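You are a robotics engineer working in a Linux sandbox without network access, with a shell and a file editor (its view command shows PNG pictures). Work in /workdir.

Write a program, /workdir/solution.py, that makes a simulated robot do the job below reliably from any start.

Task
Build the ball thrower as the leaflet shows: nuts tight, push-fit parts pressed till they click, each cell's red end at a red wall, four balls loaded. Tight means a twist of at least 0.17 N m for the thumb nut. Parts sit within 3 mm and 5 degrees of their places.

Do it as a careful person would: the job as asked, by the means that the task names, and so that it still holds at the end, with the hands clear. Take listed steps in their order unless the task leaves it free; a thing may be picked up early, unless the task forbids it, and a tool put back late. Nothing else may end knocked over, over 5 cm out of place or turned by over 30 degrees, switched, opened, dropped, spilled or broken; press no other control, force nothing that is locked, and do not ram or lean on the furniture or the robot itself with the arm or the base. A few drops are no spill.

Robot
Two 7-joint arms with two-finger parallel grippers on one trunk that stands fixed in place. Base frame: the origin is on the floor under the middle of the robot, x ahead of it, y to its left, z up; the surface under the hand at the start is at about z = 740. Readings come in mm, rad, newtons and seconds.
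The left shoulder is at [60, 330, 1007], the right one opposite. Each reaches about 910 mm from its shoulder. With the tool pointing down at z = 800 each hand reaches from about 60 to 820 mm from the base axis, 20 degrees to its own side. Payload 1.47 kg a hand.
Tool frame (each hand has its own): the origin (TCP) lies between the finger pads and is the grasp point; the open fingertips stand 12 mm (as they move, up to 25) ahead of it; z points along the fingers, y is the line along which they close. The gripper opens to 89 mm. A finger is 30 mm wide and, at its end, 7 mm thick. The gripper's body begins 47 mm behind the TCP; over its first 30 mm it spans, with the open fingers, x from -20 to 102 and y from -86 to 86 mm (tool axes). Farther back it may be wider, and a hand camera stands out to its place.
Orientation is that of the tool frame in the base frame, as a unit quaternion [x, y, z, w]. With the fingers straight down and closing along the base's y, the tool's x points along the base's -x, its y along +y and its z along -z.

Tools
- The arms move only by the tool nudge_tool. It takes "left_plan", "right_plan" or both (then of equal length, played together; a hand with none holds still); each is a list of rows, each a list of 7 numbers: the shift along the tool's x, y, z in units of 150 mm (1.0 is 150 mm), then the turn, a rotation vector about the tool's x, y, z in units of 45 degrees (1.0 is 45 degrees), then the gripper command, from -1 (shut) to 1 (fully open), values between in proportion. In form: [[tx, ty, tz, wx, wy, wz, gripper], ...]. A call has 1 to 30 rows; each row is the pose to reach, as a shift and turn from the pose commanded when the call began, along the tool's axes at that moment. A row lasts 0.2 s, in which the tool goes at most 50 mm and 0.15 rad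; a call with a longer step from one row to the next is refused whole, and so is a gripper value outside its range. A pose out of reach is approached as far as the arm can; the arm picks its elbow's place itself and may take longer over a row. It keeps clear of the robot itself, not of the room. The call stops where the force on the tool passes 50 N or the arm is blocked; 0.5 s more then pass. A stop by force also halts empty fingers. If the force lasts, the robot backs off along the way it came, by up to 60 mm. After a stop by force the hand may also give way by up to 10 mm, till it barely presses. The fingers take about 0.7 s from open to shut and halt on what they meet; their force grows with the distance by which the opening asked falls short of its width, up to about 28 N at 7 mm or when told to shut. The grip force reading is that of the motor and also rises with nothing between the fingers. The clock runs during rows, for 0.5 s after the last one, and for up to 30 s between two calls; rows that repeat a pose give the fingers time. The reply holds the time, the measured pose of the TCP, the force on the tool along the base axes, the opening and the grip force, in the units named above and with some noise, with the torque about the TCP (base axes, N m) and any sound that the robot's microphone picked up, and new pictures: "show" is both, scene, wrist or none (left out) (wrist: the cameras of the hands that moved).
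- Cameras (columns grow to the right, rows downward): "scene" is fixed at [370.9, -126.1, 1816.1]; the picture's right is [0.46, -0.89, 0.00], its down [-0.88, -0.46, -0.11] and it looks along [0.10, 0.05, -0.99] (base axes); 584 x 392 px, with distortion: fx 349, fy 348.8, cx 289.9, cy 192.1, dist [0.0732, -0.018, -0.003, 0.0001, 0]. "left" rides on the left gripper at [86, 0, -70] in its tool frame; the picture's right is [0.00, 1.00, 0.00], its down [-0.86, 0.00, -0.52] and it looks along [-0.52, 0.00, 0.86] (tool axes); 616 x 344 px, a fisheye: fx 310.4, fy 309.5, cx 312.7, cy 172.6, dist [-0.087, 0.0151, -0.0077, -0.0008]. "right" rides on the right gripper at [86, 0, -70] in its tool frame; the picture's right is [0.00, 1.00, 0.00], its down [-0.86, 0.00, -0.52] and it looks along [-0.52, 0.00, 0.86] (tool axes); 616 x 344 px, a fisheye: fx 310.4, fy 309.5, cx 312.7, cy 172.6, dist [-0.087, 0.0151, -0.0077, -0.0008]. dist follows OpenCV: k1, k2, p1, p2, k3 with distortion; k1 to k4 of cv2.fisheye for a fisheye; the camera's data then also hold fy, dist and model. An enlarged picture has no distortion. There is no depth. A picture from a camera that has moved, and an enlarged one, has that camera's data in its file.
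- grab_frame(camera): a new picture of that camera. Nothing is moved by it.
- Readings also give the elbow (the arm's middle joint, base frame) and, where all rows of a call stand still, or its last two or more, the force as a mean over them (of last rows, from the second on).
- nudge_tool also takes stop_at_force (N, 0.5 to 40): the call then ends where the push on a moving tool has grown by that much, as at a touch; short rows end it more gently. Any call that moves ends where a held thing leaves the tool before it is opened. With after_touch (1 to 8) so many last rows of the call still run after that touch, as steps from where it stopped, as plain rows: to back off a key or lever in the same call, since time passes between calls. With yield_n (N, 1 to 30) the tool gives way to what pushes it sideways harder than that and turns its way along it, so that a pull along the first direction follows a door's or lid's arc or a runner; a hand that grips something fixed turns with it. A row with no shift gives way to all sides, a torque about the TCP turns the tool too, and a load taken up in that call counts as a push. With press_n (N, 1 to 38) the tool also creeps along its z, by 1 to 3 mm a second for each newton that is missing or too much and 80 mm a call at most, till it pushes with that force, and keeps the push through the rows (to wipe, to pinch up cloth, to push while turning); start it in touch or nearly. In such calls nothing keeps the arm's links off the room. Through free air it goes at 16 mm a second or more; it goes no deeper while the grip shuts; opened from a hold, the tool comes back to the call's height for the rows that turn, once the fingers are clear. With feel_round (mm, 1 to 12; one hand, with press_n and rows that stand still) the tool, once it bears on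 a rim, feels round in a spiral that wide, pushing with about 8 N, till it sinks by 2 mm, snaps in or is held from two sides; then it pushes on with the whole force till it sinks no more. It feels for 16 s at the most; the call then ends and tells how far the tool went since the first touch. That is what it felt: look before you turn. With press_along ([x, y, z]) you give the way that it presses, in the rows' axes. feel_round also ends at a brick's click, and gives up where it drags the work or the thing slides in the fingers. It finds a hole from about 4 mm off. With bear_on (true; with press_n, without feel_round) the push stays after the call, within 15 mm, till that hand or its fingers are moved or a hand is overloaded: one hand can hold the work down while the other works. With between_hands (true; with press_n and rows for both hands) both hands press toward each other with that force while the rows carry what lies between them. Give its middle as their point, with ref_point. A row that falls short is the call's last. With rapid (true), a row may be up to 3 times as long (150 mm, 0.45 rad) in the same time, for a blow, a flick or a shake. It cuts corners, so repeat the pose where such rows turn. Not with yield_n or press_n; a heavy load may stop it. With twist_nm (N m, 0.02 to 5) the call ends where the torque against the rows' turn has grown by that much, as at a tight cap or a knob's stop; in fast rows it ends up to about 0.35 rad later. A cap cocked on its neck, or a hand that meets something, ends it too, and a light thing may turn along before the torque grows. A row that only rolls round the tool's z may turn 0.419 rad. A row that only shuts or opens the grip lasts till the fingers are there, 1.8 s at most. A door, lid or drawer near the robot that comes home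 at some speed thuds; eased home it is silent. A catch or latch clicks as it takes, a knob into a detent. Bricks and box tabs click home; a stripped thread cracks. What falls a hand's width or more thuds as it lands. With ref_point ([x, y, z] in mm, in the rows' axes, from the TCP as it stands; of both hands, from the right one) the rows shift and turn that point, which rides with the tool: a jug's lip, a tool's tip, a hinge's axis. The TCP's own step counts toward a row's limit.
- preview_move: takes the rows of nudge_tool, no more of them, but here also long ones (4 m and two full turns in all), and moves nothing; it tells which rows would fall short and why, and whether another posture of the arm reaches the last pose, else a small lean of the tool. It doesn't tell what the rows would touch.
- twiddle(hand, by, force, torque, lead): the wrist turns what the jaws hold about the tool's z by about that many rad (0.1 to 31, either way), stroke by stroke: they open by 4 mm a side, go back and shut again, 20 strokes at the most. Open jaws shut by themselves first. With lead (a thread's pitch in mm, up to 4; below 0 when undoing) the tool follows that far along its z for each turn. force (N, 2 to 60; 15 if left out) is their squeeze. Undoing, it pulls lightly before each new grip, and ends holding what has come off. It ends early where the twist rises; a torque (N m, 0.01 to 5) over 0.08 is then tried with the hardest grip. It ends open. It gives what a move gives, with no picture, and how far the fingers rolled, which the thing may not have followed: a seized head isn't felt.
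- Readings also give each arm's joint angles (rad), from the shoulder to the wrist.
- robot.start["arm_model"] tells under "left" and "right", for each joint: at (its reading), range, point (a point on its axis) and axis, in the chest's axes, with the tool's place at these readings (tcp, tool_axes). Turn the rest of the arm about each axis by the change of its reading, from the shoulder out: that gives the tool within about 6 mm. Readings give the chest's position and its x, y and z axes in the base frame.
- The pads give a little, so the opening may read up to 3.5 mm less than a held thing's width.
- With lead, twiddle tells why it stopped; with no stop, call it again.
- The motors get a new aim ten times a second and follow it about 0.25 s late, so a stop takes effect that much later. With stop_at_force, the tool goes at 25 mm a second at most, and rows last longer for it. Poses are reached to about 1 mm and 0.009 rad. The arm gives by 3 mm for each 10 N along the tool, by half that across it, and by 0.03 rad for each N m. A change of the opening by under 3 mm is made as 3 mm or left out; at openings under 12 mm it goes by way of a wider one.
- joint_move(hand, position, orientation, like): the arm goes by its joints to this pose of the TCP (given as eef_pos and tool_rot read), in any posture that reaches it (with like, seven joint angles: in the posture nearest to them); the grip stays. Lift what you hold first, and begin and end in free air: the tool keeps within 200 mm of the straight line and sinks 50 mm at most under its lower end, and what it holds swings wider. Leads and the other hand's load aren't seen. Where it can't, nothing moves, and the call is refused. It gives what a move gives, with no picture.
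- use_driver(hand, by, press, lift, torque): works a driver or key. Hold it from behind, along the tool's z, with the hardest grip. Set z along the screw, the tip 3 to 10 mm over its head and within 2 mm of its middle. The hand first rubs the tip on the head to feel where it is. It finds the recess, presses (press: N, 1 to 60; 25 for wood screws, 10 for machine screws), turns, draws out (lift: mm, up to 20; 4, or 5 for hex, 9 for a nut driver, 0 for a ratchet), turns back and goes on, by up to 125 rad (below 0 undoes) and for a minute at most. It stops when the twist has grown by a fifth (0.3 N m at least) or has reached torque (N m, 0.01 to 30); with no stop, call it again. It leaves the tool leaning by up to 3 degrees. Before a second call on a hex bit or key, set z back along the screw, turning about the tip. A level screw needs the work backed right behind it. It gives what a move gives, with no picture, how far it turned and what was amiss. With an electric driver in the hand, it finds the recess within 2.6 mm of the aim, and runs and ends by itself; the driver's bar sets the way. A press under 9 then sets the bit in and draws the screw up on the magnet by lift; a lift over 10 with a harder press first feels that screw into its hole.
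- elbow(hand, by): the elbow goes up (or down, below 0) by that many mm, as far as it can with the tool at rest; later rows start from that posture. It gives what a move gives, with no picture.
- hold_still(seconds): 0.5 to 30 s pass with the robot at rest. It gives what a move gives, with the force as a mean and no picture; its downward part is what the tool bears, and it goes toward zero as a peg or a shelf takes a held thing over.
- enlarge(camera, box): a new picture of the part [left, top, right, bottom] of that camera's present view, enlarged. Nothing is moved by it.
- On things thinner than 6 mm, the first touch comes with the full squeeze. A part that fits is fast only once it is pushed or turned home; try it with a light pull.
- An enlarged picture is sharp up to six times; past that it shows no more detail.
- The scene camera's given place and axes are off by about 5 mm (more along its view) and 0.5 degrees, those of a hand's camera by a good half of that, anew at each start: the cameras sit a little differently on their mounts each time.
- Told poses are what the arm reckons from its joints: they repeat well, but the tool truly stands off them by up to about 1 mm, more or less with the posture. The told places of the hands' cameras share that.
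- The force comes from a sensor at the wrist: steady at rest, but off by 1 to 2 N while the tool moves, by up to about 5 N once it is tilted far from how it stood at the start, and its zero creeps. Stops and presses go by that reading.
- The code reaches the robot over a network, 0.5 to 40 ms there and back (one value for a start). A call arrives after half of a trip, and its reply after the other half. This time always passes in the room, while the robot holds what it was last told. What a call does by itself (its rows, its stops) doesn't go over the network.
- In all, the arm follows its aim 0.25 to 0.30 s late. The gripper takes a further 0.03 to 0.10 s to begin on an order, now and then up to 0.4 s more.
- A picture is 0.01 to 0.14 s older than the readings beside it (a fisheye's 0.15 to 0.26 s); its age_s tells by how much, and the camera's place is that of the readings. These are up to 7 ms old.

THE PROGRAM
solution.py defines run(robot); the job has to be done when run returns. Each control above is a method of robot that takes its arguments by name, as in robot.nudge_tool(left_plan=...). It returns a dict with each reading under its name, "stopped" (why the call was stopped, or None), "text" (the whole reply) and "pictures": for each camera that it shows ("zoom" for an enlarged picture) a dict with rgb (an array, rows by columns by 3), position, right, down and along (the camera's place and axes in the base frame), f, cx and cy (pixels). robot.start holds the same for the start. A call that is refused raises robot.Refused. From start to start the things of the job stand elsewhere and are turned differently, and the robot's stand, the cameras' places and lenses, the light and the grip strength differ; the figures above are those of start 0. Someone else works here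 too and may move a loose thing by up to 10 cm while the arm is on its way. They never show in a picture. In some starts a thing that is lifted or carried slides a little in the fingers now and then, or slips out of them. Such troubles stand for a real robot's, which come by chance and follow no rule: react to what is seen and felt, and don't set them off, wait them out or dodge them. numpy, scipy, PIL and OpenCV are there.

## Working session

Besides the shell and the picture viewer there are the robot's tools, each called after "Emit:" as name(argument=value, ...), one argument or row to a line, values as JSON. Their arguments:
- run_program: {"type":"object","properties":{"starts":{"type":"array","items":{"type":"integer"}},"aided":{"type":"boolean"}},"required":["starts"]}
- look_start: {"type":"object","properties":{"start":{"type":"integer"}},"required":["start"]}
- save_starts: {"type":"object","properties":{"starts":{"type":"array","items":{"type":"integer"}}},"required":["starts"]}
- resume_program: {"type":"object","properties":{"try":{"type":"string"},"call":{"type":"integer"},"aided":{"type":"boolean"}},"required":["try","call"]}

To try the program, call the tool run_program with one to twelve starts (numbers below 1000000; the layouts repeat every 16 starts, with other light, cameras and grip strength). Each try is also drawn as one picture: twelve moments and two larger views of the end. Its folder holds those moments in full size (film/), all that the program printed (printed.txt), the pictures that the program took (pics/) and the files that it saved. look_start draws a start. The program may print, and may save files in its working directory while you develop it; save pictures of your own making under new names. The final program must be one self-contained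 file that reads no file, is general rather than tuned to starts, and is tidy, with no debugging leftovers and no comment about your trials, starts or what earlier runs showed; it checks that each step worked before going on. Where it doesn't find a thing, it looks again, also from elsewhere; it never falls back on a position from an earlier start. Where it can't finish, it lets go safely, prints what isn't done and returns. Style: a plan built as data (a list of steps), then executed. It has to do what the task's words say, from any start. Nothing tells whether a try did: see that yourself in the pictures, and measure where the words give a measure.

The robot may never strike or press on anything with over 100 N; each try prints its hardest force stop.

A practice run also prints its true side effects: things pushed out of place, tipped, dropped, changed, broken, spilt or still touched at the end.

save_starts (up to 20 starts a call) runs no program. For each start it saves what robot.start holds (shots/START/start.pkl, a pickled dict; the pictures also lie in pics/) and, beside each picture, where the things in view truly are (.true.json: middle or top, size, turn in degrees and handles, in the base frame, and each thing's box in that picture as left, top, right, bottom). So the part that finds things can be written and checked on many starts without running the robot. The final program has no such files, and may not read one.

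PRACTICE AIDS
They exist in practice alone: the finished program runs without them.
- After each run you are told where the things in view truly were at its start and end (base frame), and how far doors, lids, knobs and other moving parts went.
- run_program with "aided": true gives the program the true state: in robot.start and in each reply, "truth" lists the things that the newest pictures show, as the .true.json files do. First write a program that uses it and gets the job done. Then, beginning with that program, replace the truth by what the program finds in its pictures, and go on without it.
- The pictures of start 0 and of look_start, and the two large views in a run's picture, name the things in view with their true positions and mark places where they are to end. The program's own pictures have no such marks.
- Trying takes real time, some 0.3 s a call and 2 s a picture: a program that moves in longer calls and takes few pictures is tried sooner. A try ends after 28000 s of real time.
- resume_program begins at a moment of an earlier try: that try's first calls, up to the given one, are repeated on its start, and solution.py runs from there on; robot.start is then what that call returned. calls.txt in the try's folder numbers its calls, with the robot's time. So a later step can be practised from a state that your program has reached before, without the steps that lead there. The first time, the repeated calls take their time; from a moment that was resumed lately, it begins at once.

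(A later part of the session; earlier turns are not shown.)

```bash
cd /workdir; cat src/60_work.py
```

```text
# ---------------------------------------------------------------- the work

@dataclass
class Load:
    """A part in a hand."""
    part: Thing
    grasp: Grasp
    pose: Pose            # in the tool's frame
    support: float = 0    # the share of its edges that showed when it was gripped

    @property
    def shape(self):
        """The part's shape as it looks in the fingers."""
        kind, share = self.part.kind, (self.grasp.arm.width + 0.7) / self.grasp.width
        return Squashed(kind.shape, self.pose.R[1], share) if kind in (WHEEL, BALL) else kind.shape


class Builder:
    def __init__(self, robot):
        readings = dict(robot.start)
        self.arms = [Arm(robot, side, readings) for side in ("left", "right")]
        self.bench = Bench()
        self.planner = Planner(self.bench, self.arms)
        self.load = None
        self.lookout = None   # the arm, and its pose in the base's frame, from which the balls are counted
        self.empty = None     # how green the balls' places looked from there before any was loaded

    # ---- moving about

    def park(self, arm, aside=False):
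        goal = arm.rest(aside)
        if min(arm.aim.gap(pose)[0] for pose in (goal, arm.rest(True))) > 10:
            if arm.aim.p[2] < goal.p[2] - 40 or self.bench.those("fitted"):
                arm.move(*self.planner.route(arm, goal))
            arm.swing(goal)

    def travel(self, arm, goal, opening=None):
        """Takes a hand to the goal, with the other one out of its way; with no opening given it carries the load."""
        other = self.arms[arm.sign > 0]
        self.park(other, np.linalg.norm((goal.p - 200 * goal.R[:, 2] - other.rest(False).p)[:2]) < 330)
        if opening is None:
            arm.go(*self.planner.route(arm, goal, (self.load.part.kind.shape, self.load.pose)), pace=18, rest=2)
            if not arm.holds(self.load.grasp.width):
                raise Trouble("it has slipped in the fingers")
        else:
            if abs(arm.angles[2]) > 0.45:
                self.park(arm)
            arm.opening = min(opening, FULL_OPENING)
            arm.go(*self.planner.route(arm, goal), rest=2)

    # ---- looking about

    def look_round(self, arm, tumbled):
        view = arm.look()
        if not arm.calibrated and arm.opening == FULL_OPENING:
            arm.calibrate(view)
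        self.bench.note_mat(view)
        self.bench.forget_gone(view, arm.fingers)
        self.bench.discover(arm, view, tumbled)

    def search(self, places, tumbled, enough):
        """Looks at one place after another, each a point and the distance to see it from, till enough() is true."""
        eyes = []
        for point, distance in places:
            if enough():
                return
            try:
                arm, tool = self.planner.viewpoint(point, distance, [eye for at, eye in eyes if np.allclose(at, point)])
                eyes.append((point, tool(CAMERA.p)))
                self.travel(arm, tool, FULL_OPENING)
            except Trouble:
                continue
            self.look_round(arm, tumbled)

    def mat_points(self, xs, ys):
        return [self.bench.mat([*(self.bench.mat_size / 2 * (x, y)), 0]) for y in ys for x in xs]

    def survey(self):
        """Finds the mat, and on it the base and all the parts."""
        bench = self.bench
        for arm in self.arms:
            arm.calibrate(arm.lens)
            bench.note_mat(arm.lens)
            self.park(arm)
            bench.note_mat(arm.look())
        if bench.mat is None:
            raise DeadEnd("the mat is nowhere to be seen")
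        places = [(point, 340) for point in self.mat_points((0, -0.6, 0.6), (0,))]
        places += [(point, 270) for point in self.mat_points((0.6, 0, -0.6), (-0.5, 0.5))]
        self.search(places, False, lambda: not bench.missing())

    def gauge(self, arm):
        """Touches the base between the motors' cups, which tells the mat's height, and sets the arm's camera right by it."""
        bench, spot, reach = self.bench, np.array([0, -50, DECK]), finger_reach(0) - 0.6
        tools = Pose.stack([Pose(bench.base.pose(spot) + (reach + 8) * Z, down(yaw)) for yaw in range(0, 360, 15)])
        _, tool = self.planner.stand(tools, 0, bench.solids(), [arm])
        self.travel(arm, tool.raised(25), 0)
        view = arm.look_at(bench.base.corners())
        bench.measure_base(view, spot, [arm.fingers])
        touched = arm.creep(tool, tool.raised(-16), force=3)
        level = arm.pose.p[2] - reach - DECK
        arm.go(tool.raised(25), pace=15)
        if not touched or level > bench.level + 7:
            bench.base.state = "lost"
            raise Trouble("the fingertips did not meet the base's top")
        bench.set_level(level)
        shift = bench.measure_base(view, spot, [(hand_shape(0, False), tool.raised(25))])
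        arm.mount, arm.level = view.told.inverse() * view.camera.shifted(shift), level
        bench.set_level(np.mean([each.level for each in self.arms if each.level]))

    def find(self, kind):
        """Makes sure that a loose thing of that kind is known: else looks all over the mat and round it."""
        def found():
            return self.bench.those("loose", kind=kind)

        places = [(point, 300) for point in self.mat_points((0, -0.6, 0.6), (0,)) * 2]
        places += [(point, 230) for point in self.mat_points((0.9, 0.45, 0, -0.45, -0.9), (-0.6, 0.6))]
        places += [(point, 280) for point in self.mat_points((1.3, 0.5, -0.5, -1.3), (-1.4,)) + self.mat_points((-1.3, 1.3), (0.5,))]
        self.search(places, True, found)
        if not found():
            raise DeadEnd(f"no {kind.name} is to be seen")

    # ---- taking and leaving parts

    def locate(self, arm, part):
        """Measures a loose part from where the hand is."""
        bench, others = self.bench, [arm.fingers, *self.bench.solids(part)]
        view = arm.look_at(part.corners(10))
        seen = bench.measure(view, part.kind, part.pose, others)
        if not seen.sure:
            seen = bench.identify(view, part.kind, part.pose, rests(part.kind), others)
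        if not seen.likely:
            part.state = "lost"
            raise Trouble(f"the {part.kind.name} is not where it was")
        part.pose, part.flat = part.kind.nearest(seen.pose, part.pose), seen.flat

    def pick(self, part, grasp):
        """Grips the part, unless it turns out to lie so differently that the grasp has to be chosen anew."""
        arm, kind, openings = grasp.arm, part.kind, (grasp.width, grasp.opening)
        tool, part.pose = grasp.source * grasp.hold, grasp.source
        lowest = tool(hand_shape(round(openings[1])).points)[:, 2].min()
        self.travel(arm, tool.raised(part.pose(kind.shape.points)[:, 2].max() + 15 - lowest), openings[1])
        self.look_round(arm, False)
        if part.state == "lost" or part.pose.gap(grasp.source)[0] > 20:
            raise Trouble(f"the {kind.name} is not where it was")
        self.locate(arm, part)
        tool = part.pose * grasp.hold
        moved, turned = part.pose.gap(grasp.source)
        if moved > 6 or turned > 8 or self.planner.crowding(tool, openings, self.bench.obstacles(part)) == np.inf:
            return False
        arm.creep(tool.raised(arm.pose.p[2] - tool.p[2] - 5), tool, pace=5, force=6)
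        if arm.pose.gap(tool)[0] > 3:
            raise Trouble(f"the fingers met something on their way to the {kind.name}")
        arm.grip(0)
        if not arm.holds(grasp.width):
            arm.grip(openings[1])
            raise Trouble(f"the fingers did not close on the {kind.name}")
        held = arm.pose.inverse() * part.pose
        held.p[1] = (held * grasp.hold).inverse()(held.p)[1]
        part.state, part.home, self.load = "held", False, Load(part, grasp, held)
        loose = 0.05 if part.flat else 1
        pose, self.load.support = fit(arm.look_at(part.corners(10)), self.load.shape, arm.pose * held,
                                      (1.5, 1.5, loose, loose, loose, 0.5), [arm.fingers, *self.bench.solids()])
        self.load.pose = arm.pose.inverse() * pose
        return True

    def drag(self, part):
        """Draws a part that cannot be gripped where it lies a little way aside, with the fingertips on its top."""
        arm, tool, shift = self.planner.drag(part)
        part.missed.append(tool.raised(100))
        self.travel(arm, tool.raised(20), 0)
        if arm.creep(tool.raised(5), tool.raised(-5), pace=2, force=3):
            arm.creep(arm.pose.shifted(shift), force=6)
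        arm.move(arm.aim.raised(35), pace=15, rest=2)
        part.state = "lost"
        raise Trouble(f"the {part.kind.name} could not be gripped where it lay")

    def check_load(self, view):
        """Measures how the part sits in the fingers; it may have slid since it was gripped."""
        load, arm = self.load, self.load.grasp.arm
        guess, others = arm.pose * load.pose, [arm.fingers, *self.bench.solids()]
        pose, support = fit(view, load.shape, guess, (1.5, 1, 0.05, 0.3, 0.05, 0.4), others, axes=arm.pose.R)
        if pose.gap(guess)[0] > 0.6 or support < 0.8 * load.support:
            slid, better = fit(view, load.shape, guess, (3, 1, 4, 0.5, 5, 0.5), others, 8, arm.pose.R)
            pose = slid if better > support + 0.03 else pose
        load.part.pose, load.pose = pose, arm.pose.inverse() * pose

    def release(self):
        """Opens the fingers and lifts them clear."""
        load, arm = self.load, self.load.grasp.arm
        arm.grip(load.grasp.width + 8)
        load.part.state, load.part.pose, self.load = "loose", arm.pose * load.pose, None
        arm.move(arm.aim.raised(35), pace=15, rest=2)

    def lay_down(self, target):
        load, arm = self.load, self.load.grasp.arm
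        self.travel(arm, target.raised(20) * load.pose.inverse())
        self.check_load(arm.look_at((arm.pose * load.pose)(load.part.kind.shape.corners(15))))
        arm.creep(target.raised(12) * load.pose.inverse(), target.raised(-6) * load.pose.inverse(), force=3)
        self.release()

    # ---- fitting parts

    def look_at_seat(self, arm, part, step):
        """A picture of the part and of the base round its seat, in which the base is measured anew."""
        around = self.bench.base.pose(np.add(step.place, 50 * np.array([X, Y, -X, -Y])) * (1, 1, 0) + DECK * Z)
        view = arm.look_at(np.vstack([part.corners(10), around]))
        self.bench.measure_base(view, np.array(step.place), [arm.fingers, part.solid], part)
        return view

    def tuck_in(self, arm, step, seat, goal):
        """Sets one end of a cell in first and slides it to its wall, so that the other end clears the other wall."""
        def tilted(along, back, height=step.entry - 5):
            return goal.changed(np.r_[height * Z - back * along, np.cross(Z, along) * np.radians(9)], seat.p + 32 * along - 5 * Z)

        along = min((seat.R[:, 2], -seat.R[:, 2]), key=lambda along: arm.strain(tilted(along, 0)))
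        arm.creep(tilted(along, 3, step.entry + 3))
        arm.creep(tilted(along, 3), force=3)
        arm.creep(tilted(along, -4), pace=0.5, force=2)
        goal = goal.shifted(((arm.pose.p - tilted(along, 0).p) @ along - 0.4) * along)
        arm.creep(goal.raised(step.entry - 5), pace=1)
        return goal

    def insert(self, arm, step, seat, feel):
        """Lowers the held part into its seat, feeling that far round if it stands on a rim. Tells whether it went in."""
        goal = seat * self.load.pose.inverse()

        def height():
            return arm.pose.p[2] - goal.p[2]

        def outside():
            return height() > step.inside and not arm.clicked

        if step.kind is CELL:
            goal = self.tuck_in(arm, step, seat, goal)
            arm.creep(goal.raised(-2), pace=2)
        elif not arm.creep(goal.raised(step.entry + 6), goal.raised(step.entry + 3)):
            arm.creep(goal.raised(step.entry + 1.5), goal.raised(-2), pace=3 if step.entry > 20 else 2)
        if height() > step.entry + 3:
            return False
        while outside():
            before = height()
            arm.press(7)
            if height() > before - 1:
                break
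            if outside():
                arm.creep(arm.pose.raised(-2 - height()))
        if outside():
            arm.press(22 if step.finish == "push" else 10, feel)
        if step.finish == "push" and not outside() and not arm.clicked:
            arm.press(22)
        went_in = not outside()
        arm.press(1)
        return went_in

    def fit_load(self, step):
        """Carries the held part to its seat, sets it in and lets go."""
        load, arm, part = self.load, self.load.grasp.arm, self.load.part
        for feel in (2, 3.5, 5):
            seat = part.kind.nearest(self.bench.base.pose * step.handover, load.grasp.target)
            self.travel(arm, seat.raised(step.entry + 9) * load.pose.inverse())
            part.pose = arm.pose * load.pose
            self.check_load(self.look_at_seat(arm, part, step))
            seat, arm.clicked = part.kind.nearest(self.bench.base.pose * step.handover, part.pose), False
            if step.fall:
                return self.drop_in(step, seat)
            if self.insert(arm, step, seat, feel):
                break
            arm.go(arm.pose.raised(step.entry + 9 - (arm.pose * load.pose).p[2] + seat.p[2]), pace=5)
        else:
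            self.bench.base.state = "lost"
            raise Trouble("it would not go in")
        self.release()
        part.home = arm.clicked or step.finish == "rest"
        self.inspect(arm, part, step)

    def inspect(self, arm, part, step):
        """Checks that the part is in its seat, if need be from other sides. Returns its height over its place."""
        bench, kind, eyes = self.bench, part.kind, []
        guess = bench.base.pose.inverse() * kind.nearest(bench.base.pose * step.seat, part.pose)
        guess = guess.raised(np.clip(bench.misfit(part, step)[1], 0, step.inside))
        for _ in range(3):
            if eyes:
                arm, tool = self.planner.viewpoint(part.middle, 170, eyes)
                self.travel(arm, tool, FULL_OPENING)
            view, others = self.look_at_seat(arm, part, step), [arm.fingers, *bench.solids(part)]
            eyes.append(view.camera.p)
            pose, support = fit(view, kind.shape, bench.base.pose * guess, (0.5, 0.5, 3, 1, 1, 1), others, 6)
            seen = Sighting(kind, pose, False, support, *agreement(view, kind.shape, pose, others))
            if seen.likely:
                part.state, part.pose, part.flat = "loose", pose, False
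                if bench.seated(step) is part:
                    return bench.misfit(part, step)[1]
        part.state, part.home = "loose" if seen.likely else "lost", False
        raise Trouble("it is not in its seat")

    def press_home(self, part):
        """Presses a part that sits in its seat with the fingertips, till it clicks or sinks no more."""
        arm, tool = self.planner.fingertips(part)
        self.travel(arm, tool.raised(25), part.step.top[2])
        self.inspect(arm, part, part.step)
        _, tool = self.planner.fingertips(part, [arm])
        self.travel(arm, tool.raised(8), part.step.top[2])
        arm.clicked = False
        if not arm.creep(tool.raised(4), tool.raised(-5), pace=2):
            raise Trouble("the fingertips did not meet it")
        for force in (30, 37):
            if not arm.clicked:
                arm.press(force)
        arm.press(1)
        arm.move(arm.aim.raised(35), pace=15, rest=2)
        part.home = self.inspect(arm, part, part.step) < (3 if arm.clicked else 1.5)

    def screw_home(self, part):
        """Turns a nut down its stud stroke by stroke, and then till it is tight."""
        grip, step = NUT.grips[0], part.step

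        def gripping(yaw):
            return Pose(part.pose(grip.point) + (finger_reach(grip.width) - 5) * Z, down(yaw))

        arm, tool = self.planner.stand(Pose.stack([gripping(yaw) for yaw in range(0, 360, 15)]), grip.width + 9,
                                       self.bench.solids(part))
        self.travel(arm, tool.raised(20), grip.width + 9)
        for _ in range(16):
            arm.roll(arm.roll_room()[0])
            arm.play([arm.aim] * 2)
            tool = arm.pose
            height = self.inspect(arm, part, step)
            if arm.pose.gap(tool)[0] > 5:
                return
            arm.creep(gripping(lean_and_yaw(tool.R)[1]), pace=5, force=6)
            arm.grip(0)
            if not arm.holds(grip.width):
                arm.grip(grip.width + 9)
                raise Trouble("the fingers did not close on it")
            stroke = arm.roll_room()[1]
            if arm.roll(stroke, sink=stroke / (2 * np.pi) + 0.5 * (height > 5.5), twist_nm=0.25)["stopped"]:
                arm.play([arm.aim] * 3)
                for _ in range(8):
                    if -arm.twist < TIGHT and arm.roll_room()[1] > 0:
                        arm.roll(0.08, pace=0.03)
            tight = -arm.twist >= TIGHT
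            arm.grip(grip.width + 9)
            if tight:
                arm.move(arm.aim.raised(30), pace=15, rest=2)
                part.home = self.inspect(arm, part, step) < 2
                return
        raise Trouble("it does not come tight")

    # ---- loading the balls

    def look_at_tube(self):
        """How green each ball's place looks from the front."""
        bench, base = self.bench, self.bench.base.pose
        if self.lookout is None:
            arm, tool = self.planner.viewpoint(base((0, 6, 135)), 220, along=base.R @ (0, 0.77, -0.64))
            self.lookout = arm, base.inverse() * tool
        arm, tool = self.lookout
        self.travel(arm, base * tool, FULL_OPENING)
        view, others = arm.look(), [arm.fingers, *bench.solids(*bench.those("fitted", kind=BALL))]
        return {step: greenness(view, base(step.place), others) for step in PLAN if step.fall}

    def count_balls(self):
        """Takes a lost ball as loaded for each of the places that has turned greener since it was empty."""
        for step, green in self.look_at_tube().items():
            lost = self.bench.those("lost", kind=BALL)
            if lost and green > self.empty[step] + 0.09 and not self.done(step):
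                ball = lost[0]
                ball.state, ball.pose, ball.step, ball.home = "fitted", self.bench.base.pose * step.seat, step, True

    def drop_in(self, step, handover):
        """Lets the held ball fall into the funnel."""
        ball = self.load.part
        self.load.grasp.arm.creep(handover * self.load.pose.inverse())
        self.release()
        ball.state = "lost"
        self.count_balls()
        if not self.done(step):
            raise Trouble("it is not to be seen in the thrower")

    # ---- the plan

    def let_go(self):
        """Puts back what is still in a hand, and lifts the hands clear."""
        load = self.load
        if load:
            arm = load.grasp.arm
            try:
                if arm.holds(load.grasp.width):
                    self.lay_down(load.grasp.source)
            finally:
                if self.load and not arm.holds(load.grasp.width):
                    load.part.state, load.part.pose, self.load = "lost", arm.pose * load.pose, None

    def recover(self):
        """After a mishap: frees the hand, and looks for what has gone round where it was last."""
        self.let_go()
        for thing in self.bench.those("lost"):
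            if thing.pose:
                spot = np.r_[thing.middle[:2], self.bench.level]
                self.search([(spot, 250), (spot, 320)], True, lambda: thing.kind not in self.bench.missing())
        if self.empty and BALL in self.bench.missing():
            self.count_balls()

    def bring(self, step, patient):
        """Brings a part for the step to its seat, or else a stage nearer to it."""
        part, grasp, direct = self.planner.next_move(step, patient)
        if not grasp.arm or len(part.missed) % 5 == 4:
            self.drag(part)
        try:
            if self.pick(part, grasp):
                self.fit_load(step) if direct else self.lay_down(grasp.target)
                part.missed.clear()
        except Trouble:
            if part.state != "lost" and (self.load is None or grasp.arm.holds(grasp.width)):
                part.missed.append(grasp.source * grasp.hold)
            raise

    def advance(self, step, patient):
        """Does the next thing that the step needs."""
        self.find(BASE)
        for arm in self.arms[::-1]:
            if arm.level is None:
                self.gauge(arm)
        if step.fall and self.empty is None:
            self.empty = self.look_at_tube()
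        part = self.bench.seated(step)
        if part is None:
            self.find(step.kind)
            self.bring(step, patient)
        elif step.finish == "screw":
            self.screw_home(part)
        elif step.top:
            self.press_home(part)
        else:
            part.home = True

    def done(self, step):
        return any(part.step is step and part.home for part in self.bench.those("fitted"))

    def carry_out(self, step):
        mishap = False
        for attempt in range(24):
            try:
                if mishap:
                    self.recover()
                if self.done(step):
                    break
                mishap = False
                self.advance(step, patient=attempt % 8 < 6)
            except Trouble as trouble:
                print(f"{step.name}: {trouble}")
                mishap = True
        if not self.done(step):
            raise DeadEnd(f"giving up on the {step.name}")
        part = self.bench.seated(step)
        part.pose = part.kind.nearest(self.bench.base.pose * step.seat, part.pose)

    def build(self, plan):
        try:
            self.survey()
            for step in plan:
                self.carry_out(step)
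        except (Trouble, DeadEnd) as trouble:
            print(trouble)
        for tidy in (self.let_go, *(functools.partial(self.park, arm) for arm in self.arms)):
            try:
                tidy()
            except Trouble as trouble:
                print(trouble)
        undone = [step.name for step in plan if not self.done(step)]
        print("Not done: " + ", ".join(undone) if undone else "The thrower is built and loaded.")


def run(robot):
    Builder(robot).build(PLAN)
```

```bash
cd /workdir; cat src/40_arm.py src/50_bench.py
```

```text
# ---------------------------------------------------------------- the arms

FULL_OPENING = 88.8
CAMERA = Pose((86, 0, -70), turn(Y, -31.13) @ turn(Z, 90))


class Trouble(Exception):
    """Something did not go as planned; it may be tried again."""


class DeadEnd(Exception):
    """The job cannot be finished."""


def down(yaw=0.0, pitch=0.0):
    """The tool pointing down: at yaw 0 its camera is on the robot's side; a pitch below 0 leans the fingers away."""
    return turn(Z, yaw) @ np.diag([-1.0, 1.0, -1.0]) @ turn(Y, pitch)


def lean_and_yaw(R):
    """Splits a tool's orientation into its lean from straight down (a rotation vector) and its yaw."""
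    lean = unit(np.cross(-Z, R[:, 2])) * np.radians(angle_between(-Z, R[:, 2]))
    upright = Rotation.from_rotvec(-lean).as_matrix() @ R
    return lean, float(np.degrees(np.arctan2(-upright[1, 0], -upright[0, 0])))


class Arm:
    """One arm with its gripper and camera. aim is the pose that it was last told to keep."""

    def __init__(self, robot, side, readings):
        self.robot, self.side, self.readings = robot, side, readings
        self.sign = 1 if side == "left" else -1
        self.model = {key: np.array(value) for key, value in readings["arm_model"][side].items()}
        self.chest = Pose(readings["chest position"], np.transpose(readings["chest axes"]))
        self.shoulder = self.chest(self.model["point"][0])
        self.aim, self.opening = self.pose, min(self.width, FULL_OPENING)
        self.mount, self.calibrated, self.lens = Pose(), False, View(readings["pictures"][side])
        self.green = self.lens.mat
        self.clicked = False
        self.level = None   # the mat's height as this arm has felt it

    @property
    def pose(self):
        return Pose(self.readings[self.side + "_eef_pos"],
                    Rotation.from_quat(self.readings[self.side + "_tool_rot"]).as_matrix())

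    @property
    def width(self):
        return self.readings[self.side + "_grip_width"]

    @property
    def angles(self):
        return self.readings[self.side + "_joint angles"]

    @property
    def twist(self):
        """The torque about the tool's z."""
        return float(self.readings[self.side + "_moment"] @ self.pose.R[:, 2])

    def call(self, name, **arguments):
        try:
            reply = getattr(self.robot, name)(**arguments)
        except self.robot.Refused as refusal:
            raise Trouble(f"the {self.side} arm refused: {refusal}") from None
        self.readings.update(reply)
        for line in reply["text"].splitlines():
            if line.startswith("heard") and ("snap" in line or "pop" in line):
                self.clicked = line.rfind("snap") > line.rfind("pop")
        return reply

    def holds(self, width):
        return 0.7 * width < self.width < width + 3

    def rest(self, aside):
        """Where the hand waits; aside: when the other one needs the room on its side."""
        return Pose(self.shoulder + ([190, 70 * self.sign, 0] if aside else [300, -30 * (self.sign > 0), 0]), down(45 * self.sign))

    def posture(self, tool):
        """At poses of the tool: the distance from shoulder to wrist, the wrist's bend and its wind (0 to 360)."""
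        along = tool.R[..., 2]
        heel = forearm = tool.p - 247 * along - self.shoulder
        for _ in range(3):
            out = unit(forearm - along * dot(forearm, along)[..., None])
            wrist = heel - 76 * out
            stretch = np.linalg.norm(wrist, axis=-1, keepdims=True)
            dip = np.arccos(np.minimum(1, (351.2 ** 2 + stretch ** 2 - 297.6 ** 2) / (2 * 351.2 * stretch))) + 0.22
            forearm = np.cos(dip) * wrist + np.sin(dip) * stretch * unit(wrist * wrist[..., 2:] - Z * stretch ** 2)
        wind = np.degrees(np.arctan2(dot(out, tool.R[..., 1]), -dot(out, tool.R[..., 0])))
        return stretch[..., 0], angle_between(forearm, along), (-self.sign * wind) % 360

    def strain(self, tool):
        """How awkward these poses are for the arm; infinite where they are out of reach."""
        stretch, bend, wind = self.posture(tool)
        possible = (230 < stretch) & (stretch < 636) & (14 < bend) & (bend < 165) & (8 < wind) & (wind < 345)
        off_other = np.linalg.norm((tool.p - 200 * tool.R[..., 2] - self.rest(True).p * (1, -1, 1))[..., :2], axis=-1)
        near_limits = np.maximum([(stretch - 620) / 10, (25 - bend) / 10, (35 - wind) / 8, (300 - off_other) / 20], 0).sum(0)
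        return np.where(possible & (off_other > 230), stretch / 300 + abs(wind - 70) / 150 + near_limits, np.inf)

    def upright_angles(self, tool):
        """The joint angles that reach that pose with the elbow straight above the line from shoulder to wrist."""
        way, goal = tool.p - self.shoulder, self.chest.inverse() * tool
        angles = np.array([-self.sign * np.arctan2(way[1], way[0]), 0.3, 0, 1.7, 0, 1.2,
                           np.radians(self.posture(tool)[2]) - np.pi])
        for _ in range(25):
            link, points, axes = Pose(), [], []
            for point, axis, angle in zip(self.model["point"], self.model["axis"], angles - self.model["at"]):
                points.append(link(point))
                axes.append(link.R @ axis)
                link = link * Pose().changed(np.r_[0, 0, 0, axis * angle], point)
            tcp = link * Pose(self.model["tcp"], self.model["tool_axes"].T)
            miss = np.r_[(goal.p - tcp.p) / 300, Rotation.from_matrix(goal.R @ tcp.R.T).as_rotvec()]
            slopes = np.hstack([np.cross(axes, tcp.p - points) / 300, axes]).T * [1, 1, 0, 1, 1, 1, 1]
            angles += np.clip(slopes.T @ np.linalg.solve(slopes @ slopes.T + 0.003 * np.eye(6), miss), -0.3, 0.3)
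        return angles

    def swing(self, goal):
        """Goes by the joints, which also sets the elbow upright again."""
        self.call("joint_move", hand=self.side, position=goal.p.tolist(), like=self.upright_angles(goal).tolist(),
                  orientation=Rotation.from_matrix(goal.R).as_quat().tolist())
        self.aim = self.pose

    def play(self, poses, **options):
        """One call of nudge_tool through these poses."""
        back, grip = self.aim.inverse(), float(np.clip(2 * self.opening / FULL_OPENING - 1, -1, 1))
        rows = [[*(back(pose.p) / 150), *(Rotation.from_matrix(back.R @ pose.R).as_rotvec() * 4 / np.pi), grip]
                for pose in poses]
        reply = self.call("nudge_tool", **{self.side + "_plan": np.array(rows).tolist()}, **options)
        off, askew = poses[-1].gap(self.pose)
        if reply["stopped"] or "press_n" in options or off > 6 or askew > 3:
            self.aim = self.pose
        else:
            self.aim = poses[-1].blend(self.pose, 0.4)
        return reply

    def move(self, *corners, pace=45.0, rest=0, **options):
        """Straight lines through the corners, pace mm a row; rest: rows to stand still at the end."""
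        ahead = [*corners, *corners[-1:] * rest]
        while ahead:
            poses = []
            for last, corner in zip([self.aim, *ahead], ahead):
                far, angle = last.gap(corner)
                count = int(0.999 * max(far / pace, angle / 8)) + 1
                poses += [last.blend(corner, (k + 1) / count) for k in range(count)]
            count = next((k for k, pose in enumerate(poses[:30]) if self.aim.gap(pose)[1] > 165), 30)
            reply = self.play(poses[:count], **options)
            ahead = [] if reply["stopped"] else poses[count:]
        return reply

    def go(self, *corners, **options):
        """A move through free air, which has to arrive."""
        reply = self.move(*corners, **options)
        off, askew = corners[-1].gap(self.pose)
        if reply["stopped"] or off > 6 or askew > 3:
            raise Trouble(f"the {self.side} hand did not arrive ({reply['stopped'] or 'out of reach'})")

    def creep(self, *corners, pace=3.0, force=4.0):
        """A slow move, reckoned from where the tool truly is, that ends at a touch. Tells whether there was one."""
        self.aim = self.pose
        return bool(self.move(*corners, pace=pace, stop_at_force=force)["stopped"])

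    def press(self, force, feel=0):
        """Pushes straight down; the tool gives way sideways, or else feels round that far for a way in."""
        way = {"feel_round": feel} if feel else {"yield_n": 1.5}
        self.play([self.aim] * 7, press_n=force, press_along=(self.aim.R.T @ -Z).tolist(), **way)

    def sweep(self, start, goal):
        """Corners from one pose to another that turn the wrist the way round that stays within its range."""
        (lean0, yaw0), (lean1, yaw1) = lean_and_yaw(start.R), lean_and_yaw(goal.R)
        wound = np.degrees(self.angles[6]) + 180
        change = self.sign * (self.posture(goal)[2] - wound)
        change += wrap(yaw1 - yaw0 - change)
        count = int(abs(change) / 60) + 1
        return [Pose(start.p + share * (goal.p - start.p),
                     Rotation.from_rotvec(lean0 + share * (lean1 - lean0)).as_matrix() @ down(yaw0 + share * change))
                for share in np.arange(1, count + 1) / count]

    def roll_room(self):
        """How far (rad) the wrist can still roll backward and forward."""
        wound = -self.sign * self.angles[6]
        return -2.8 - wound, 2.8 - wound

    def roll(self, angle, sink=0.0, pace=0.41, **options):
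        """Rolls the tool about its z (rad) while it sinks along it."""
        count = int(abs(angle) / pace) + 1
        shares = np.arange(1, count + 1) / count
        return self.play([self.aim * Pose(share * sink * Z, turn(Z, np.degrees(share * angle))) for share in shares],
                         **options)

    def grip(self, opening):
        self.opening = opening
        aim = self.aim
        self.play([aim])
        self.aim = aim

    @property
    def fingers(self):
        return hand_shape(round(self.width), False), self.pose

    def calibrate(self, view):
        """Finds the open fingers in a picture, which tells where the camera truly sits."""
        view.camera = view.told
        tool = view.told * CAMERA.inverse()
        seen, support = fit(view, hand_shape(FULL_OPENING, False), tool, (3, 3, 3, 0.3, 0.3, 0.3), reach=9, axes=tool.R)
        if support > 0.4:
            self.mount, self.calibrated = Pose((tool.p - seen.p) @ view.told.R), True
        view.camera = view.told * self.mount

    def look(self):
        view = View(self.call("grab_frame", camera=self.side)["pictures"][self.side], self.mount, self.green)
        self.green = view.mat
        return view

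    def look_at(self, points):
        """An enlarged picture that holds these points."""
        pixels = self.lens.project(points, self.pose * CAMERA * self.mount)
        pixels = np.clip(pixels, 0, self.lens.size)
        size = np.clip(np.ptp(pixels, axis=0), 90, 300)
        low = np.clip((pixels.min(0) + pixels.max(0) - size) / 2, 0, self.lens.size - size)
        reply = self.call("enlarge", camera=self.side, box=[int(edge) for edge in (*low, *(low + size))])
        return View(reply["pictures"]["zoom"], self.mount, self.green)


# ---------------------------------------------------------------- what is on the bench

@dataclass(eq=False)
class Thing:
    kind: Kind
    state: str = "lost"    # lost, loose, held or fitted
    pose: Pose = None      # where it was last seen
    flat: bool = True      # whether it lies flat on the mat
    step: Step = None      # the step that it is fitted for
    home: bool = False     # whether it has clicked, or is tight
    missed: list = field(default_factory=list)   # the tool's poses in the grasps that failed on it

    @property
    def solid(self):
        return self.kind.shape, self.pose

    @property
    def middle(self):
        return self.pose(self.kind.shape.middle)

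    def corners(self, margin=0.0):
        return self.pose(self.kind.shape.corners(margin))


@dataclass
class Sighting:
    """A part's pose as a picture shows it."""
    kind: Kind
    pose: Pose
    flat: bool
    support: float    # the share of its edges that the picture bears out
    match: float      # the share of its skin that has the right colour
    in_view: float    # the share of its skin that is neither hidden nor outside the picture

    @property
    def merit(self):
        return (self.support + 0.5 * self.match + 0.08 * self.flat) * min(1, 0.3 + self.in_view)

    @property
    def likely(self):
        edges = self.support / self.kind.usual
        return self.in_view > 0.2 and (edges > 0.62 and self.match > 0.55 or edges > 0.9 and self.match > 0.35)

    @property
    def sure(self):
        return self.likely and self.support > 0.82 * self.kind.usual


class Bench:
    """The mat and the kit, as far as they have been seen."""

    def __init__(self):
        self.base = Thing(BASE)
        self.things = [self.base] + [Thing(step.kind) for step in PLAN]
        self.level = TABLE + 5   # the height of the mat's top
        self.floor = np.stack(np.meshgrid(np.arange(150, 1000, 4.0), np.arange(-800, 800, 4.0)), -1)
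        self.bare = np.zeros(self.floor.shape[:2], bool)
        self.mat = self.mat_size = None

    @property
    def grid(self):
        return np.dstack([self.floor, np.full(self.bare.shape, self.level)])

    def those(self, *states, kind=None):
        return [thing for thing in self.things if thing.state in states and kind in (None, thing.kind)]

    def solids(self, *but):
        return [thing.solid for thing in self.those("loose", "fitted") if thing not in but]

    def obstacles(self, part):
        """What the fingers must keep clear of when they take that part."""
        solids, along = self.solids(part), part.pose.R[:, 2]
        if part.kind is CELL and abs(along[2]) < 0.2:
            solids.append((PEGS, Pose((*part.middle[:2], self.level), turn(Z, np.degrees(np.arctan2(along[1], along[0]))))))
        return solids

    def skyline(self, points, berth):
        """The height of the highest thing within 28 mm of each point's place, or of a loose thing within berth."""
        def cells(points):
            index = np.clip(((points[..., 1::-1] - self.floor[0, 0, ::-1]) / 4 + 0.5).astype(int), 0, np.subtract(self.bare.shape, 1))
            return index[..., 0], index[..., 1]

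        heights = np.full(points.shape[:-1], self.level + 8)
        for thing in self.things:
            if thing.pose and thing.state != "held":
                skin, tops = thing.pose(thing.kind.shape.points), np.zeros(self.bare.shape, np.float32)
                np.maximum.at(tops, cells(skin), skin[:, 2])
                width = 2 * ((28 if thing.state == "fitted" else berth) // 4) + 1
                heights = np.maximum(heights, cv2.dilate(tops, np.ones((width, width)))[cells(points)])
        return heights

    def missing(self):
        return [kind for kind in KINDS if self.those("lost", kind=kind)]

    # ---- the mat

    def note_mat(self, view):
        """Notes where the bare mat shows, and the oblong that all of it fills: its x runs to the right, its y away."""
        grid = self.grid
        green = view.sample(view.gains, grid, MAT) * (unit(view.camera.p - grid)[..., 2] > 0.4) > 0.5
        self.bare |= cv2.morphologyEx(green.astype(np.uint8), cv2.MORPH_OPEN, np.ones((3, 3))) > 0
        count, patches, stats, _ = cv2.connectedComponentsWithStats(cv2.dilate(self.bare.astype(np.uint8), np.ones((5, 5))))
        if count > 1:
            cells = self.floor[(patches == 1 + stats[1:, cv2.CC_STAT_AREA].argmax()) & self.bare]
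            middle, size, heading = cv2.minAreaRect(cells.astype(np.float32))
            self.mat = Pose((*middle, self.level), turn(Z, wrap(heading + 90 * (size[0] > size[1]), 180) - 90))
            self.mat_size = np.array([max(size), min(size)])

    def off_mat(self, points):
        return (abs(self.mat.inverse()(points)[..., :2]) - self.mat_size / 2).max(-1)

    def into_leaflet(self, points):
        """How far the points reach into the room behind the mat, where the leaflet leans."""
        _, back, up = np.moveaxis(self.mat.inverse()(points), -1, 0)
        return back - self.mat_size[1] / 2 - 25 - 0.25 * up

    def fresh_gains(self, view, solids):
        """The view's gains for what is not known yet, without the table's wood and the leaflet's white."""
        gains = unexplained(view, solids)
        for colour, (sides, back) in ((WOOD, (0, 0)), (WHITE, (200, 22))):
            (left, front), (right, rear) = -self.mat_size / 2 - sides, self.mat_size / 2 + (sides, back)
            corners = [(left, front, 0), (right, front, 0), (right, rear, 0), (left, rear, 0)]
            rim = np.vstack([np.linspace(a, b, 40) for a, b in zip(corners, corners[1:] + corners[:1])])
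            within = cv2.fillPoly(np.zeros(view.size[::-1], np.uint8),
                                  [np.clip(view.project(self.mat(rim)), -3000, 3000).astype(np.int32)], 1)
            gains[colour][within == 0] = -0.5
        return gains

    def free_spots(self, part):
        """Bare places on the mat with room for the part and for the fingers."""
        taken = ~self.bare
        for thing in self.those("loose", "fitted"):
            if thing is not part:
                local = thing.pose.inverse()(np.dstack([self.floor, np.full(taken.shape, thing.middle[2])]))
                taken |= ((local > thing.kind.shape.low - 5) & (local < thing.kind.shape.high + 5)).all(-1)
        room = 4 * cv2.distanceTransform((~taken).astype(np.uint8), cv2.DIST_L2, 5)
        spots = []
        while room.max() > part.kind.shape.radius + 8 and len(spots) < 10:
            spots.append(self.grid.reshape(-1, 3)[room.argmax()])
            room[np.linalg.norm(self.floor - spots[-1][:2], axis=-1) < 50] = 0
        return spots

    # ---- the base

    def thrower(self, *but):
        return Assembly(BASE.shape, [(thing.kind.shape, self.base.pose.inverse() * thing.pose)
                                     for thing in self.those("fitted") if thing not in but and thing.kind is not BALL])

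    def set_level(self, level):
        for thing in self.those("loose", "fitted"):
            thing.pose = thing.pose.raised(level - self.level)
        self.level = level

    def set_base(self, at, heading):
        """Puts the base, and with it all that is fitted, flat on the mat."""
        pose = Pose((*at[:2], self.level), turn(Z, heading))
        for thing in self.those("fitted"):
            thing.pose = pose * self.base.pose.inverse() * thing.pose
        self.base.pose, self.base.state = pose, "loose"

    def over_base(self, point):
        return self.base.pose is not None and (abs(self.base.pose.inverse()(point)[:2]) < BASE.shape.high[:2] + 15).all()

    def measure_base(self, view, focus, others, *but):
        """Measures the base round the focus, a point in its frame; others: solids that are in the way.

        A picture tells distances poorly, so the base is moved along the line of sight onto the mat. Returns that shift.
        """
        others, thrower = others + self.solids(self.base, *self.those("fitted"), *but), self.thrower(*but)
        near, far = (fit(view, thrower, self.base.pose, (doubt, doubt, 2, 0.2, 0.2, doubt / 3), others, 2 * doubt)
                     for doubt in (2, 7))
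        seen, support = far if far[1] > max(near[1] + 0.02, 0.27) else near
        if support < 0.21:
            self.base.state = "lost"
            raise Trouble("the base is not where it was")
        sight = seen(focus) - view.camera.p
        shift = sight * (self.level + focus[2] - seen(focus)[2]) / sight[2]
        self.set_base(seen(focus) + shift - turn(Z, seen.heading) @ focus, seen.heading)
        return shift

    def misfit(self, part, step):
        """How far the part is from that step's place: sideways, upward and in degrees."""
        seat = part.kind.nearest(self.base.pose * step.seat, part.pose)
        off = part.middle - seat(part.kind.shape.middle)
        return float(np.hypot(*off[:2])), float(off[2]), seat.gap(part.pose)[1]

    def seated(self, step):
        """The part that is in that step's seat, or None."""
        for part in self.those("fitted", "loose", kind=step.kind):
            if part.step is step and part.state == "fitted":
                return part
        for part in self.those("loose", kind=step.kind):
            aside, above, askew = self.misfit(part, step)
            if aside < 3.5 and -5 - step.inside < above < step.inside + 1 and askew < 8:
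                part.state, part.step = "fitted", step
                return part
        return None

    # ---- the loose parts

    def borne(self, kind, pose, solids):
        """Whether something would bear a part at that pose: the table, the mat, a low stand on it, or one of the solids."""
        points = pose(kind.shape.points[::5])
        height = points[:, 2].min() - self.level
        return height > (-5 if self.off_mat(points).max() < 0 else -13) and (height < 16 or clearance(points, solids) < 6)

    def measure(self, view, kind, guess, others, doubt=3.0):
        """Fits a loose part, both as lying flat on the mat and as propped up."""
        tries = [(guess * Pose(slide * X), (doubt, doubt, doubt, 3, 3, 5), False)
                 for slide in ((0, -5, 5, -10, 10) if kind is PLATE else (0,))]
        for pose in [laid_flat(kind, pose, view.camera.p, self.level) for pose, _, _ in tries]:
            if pose:
                tries.append((pose, (doubt, doubt, 0.1 if self.base.pose else 4, 0.1, 0.1, 5), True))
        sightings, shape = [], self.thrower() if kind is BASE else kind.shape
        for pose, spread, flat in tries:
            pose, support = fit(view, shape, pose, spread, others, doubt + 2)
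            support *= 1 if flat or kind is BASE or self.borne(kind, pose, others) else 0.6
            sightings.append(Sighting(kind, pose, flat, support, *agreement(view, shape, pose, others)))
        return max(sightings, key=lambda sighting: sighting.merit)

    def identify(self, view, kind, guess, turns, others):
        """The best reading of an enlarged picture as a part of that kind, somewhere near the guess.

        With more than one turn that it may lie in, it may also be propped up on other things.
        """
        gains, ticks = self.fresh_gains(view, others), np.linspace(-1, 1, 41) * kind.shape.radius
        near = guess(kind.coloured) + np.stack(np.meshgrid(ticks, ticks, [0]), -1).reshape(-1, 3)
        guesses = [guess]
        for spot in colour_spots(view, gains, kind, near, 1):
            guesses += [pose for _, pose in flat_poses(view, gains, kind, spot, turns, self.tops(spot))[:2 + len(turns)]]
            if len(turns) > 1:
                top = self.skyline(np.linspace(spot, (spot + view.camera.p) / 2), 28).max() + kind.shape.radius
                guesses += [pose for _, pose in loose_poses(view, gains, kind, spot, self.level, min(top, self.level + 130))[:6]]
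        best = self.best_of(view, kind, guesses, others)
        if not best.sure:
            best = self.best_of(view, kind, [best.pose], others)
        if kind.period == 360 and abs(best.pose.R[2, 2]) > 0.9 and best.match > 0.5 and best.support < 0.95 * kind.usual:
            spins = range(0, 360, 20 if kind is FEEDER else 180)
            best = self.best_of(view, kind, [best.pose * Pose(R=turn(Z, spin)) for spin in spins], others)
        return best

    def best_of(self, view, kind, guesses, others):
        return max((self.measure(view, kind, guess, others, 3 + kind.shape.radius / 25) for guess in guesses),
                   key=lambda sighting: sighting.merit)

    def tops(self, spot):
        """The heights at which something may lie there."""
        if self.base.state == "loose" and self.over_base(spot):
            return [self.level, self.level + DECK]
        return [self.level if self.off_mat(spot) < 10 else TABLE]

    def forget_gone(self, view, fingers):
        """Gives up the loose things that the picture plainly shows are no longer in their places."""
        for thing in self.those("loose"):
            steep = unit(view.camera.p - thing.middle)[2] > 0.6
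            if thing is not self.base and steep and view.scale(thing.middle) * thing.kind.shape.radius > 14:
                match, in_view = agreement(view, *thing.solid, [fingers, *self.solids(thing)])
                if in_view > 0.7 and match < 0.25:
                    thing.state = "lost"

    def discover(self, arm, view, tumbled):
        """Looks for the missing things in the arm's wide picture, and checks each find in an enlarged one."""
        for kind in self.missing():
            turns = rests(kind)[:None if tumbled and kind is not BASE else 1]
            others = [arm.fingers, *self.solids(*(self.those("fitted") if kind is BASE else ()))]
            gains, sightings = self.fresh_gains(view, others), []
            grid = self.grid.reshape(-1, 3) + (0 if tumbled else kind.coloured[2]) * Z
            grid = grid[(unit(view.camera.p - grid)[:, 2] > 0.66) & (self.into_leaflet(grid) < 10)
                        & (self.off_mat(grid) < (300 if tumbled else 40))]
            wanted = len(self.those("lost", kind=kind))
            guesses = [flat_poses(view, gains, kind, spot, turns, self.tops(spot))[0]
                       for spot in colour_spots(view, gains, kind, grid, wanted + 2)]
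            if kind is BASE and self.base.pose and view.within(view.project(self.base.middle), 50):
                guesses = [(1, self.base.pose), *((1, guess) for _, guess in guesses)]
            for share, guess in guesses:
                if share > 0.15 and sum(each.sure for each in sightings) < wanted:
                    found = [(kind.shape, each.pose) for each in sightings if each.sure]
                    if clearance(guess(kind.shape.middle)[None], found) > 3:
                        close = arm.look_at(guess(kind.shape.corners(10)))
                        sightings.append(self.identify(close, kind, guess, turns, others + found))
            for sighting in sorted(sightings, key=lambda each: -each.merit):
                self.adopt(sighting)

    def adopt(self, sighting):
        kind, middle = sighting.kind, sighting.pose(sighting.kind.shape.middle)
        lost = self.those("lost", kind=kind)
        if not (lost and sighting.likely and sighting.in_view > 0.65 and self.into_leaflet(middle) < 20):
            return
        if kind is BASE:
            self.set_level(self.level if self.base.pose else sighting.pose.p[2])
            self.set_base(sighting.pose.p, sighting.pose.heading)
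        elif clearance(middle[None], self.solids()) > 1:
            thing = min(lost, key=lambda thing: np.linalg.norm(thing.middle - middle) if thing.pose else np.inf)
            thing.state, thing.pose, thing.flat = "loose", sighting.pose, sighting.flat
```

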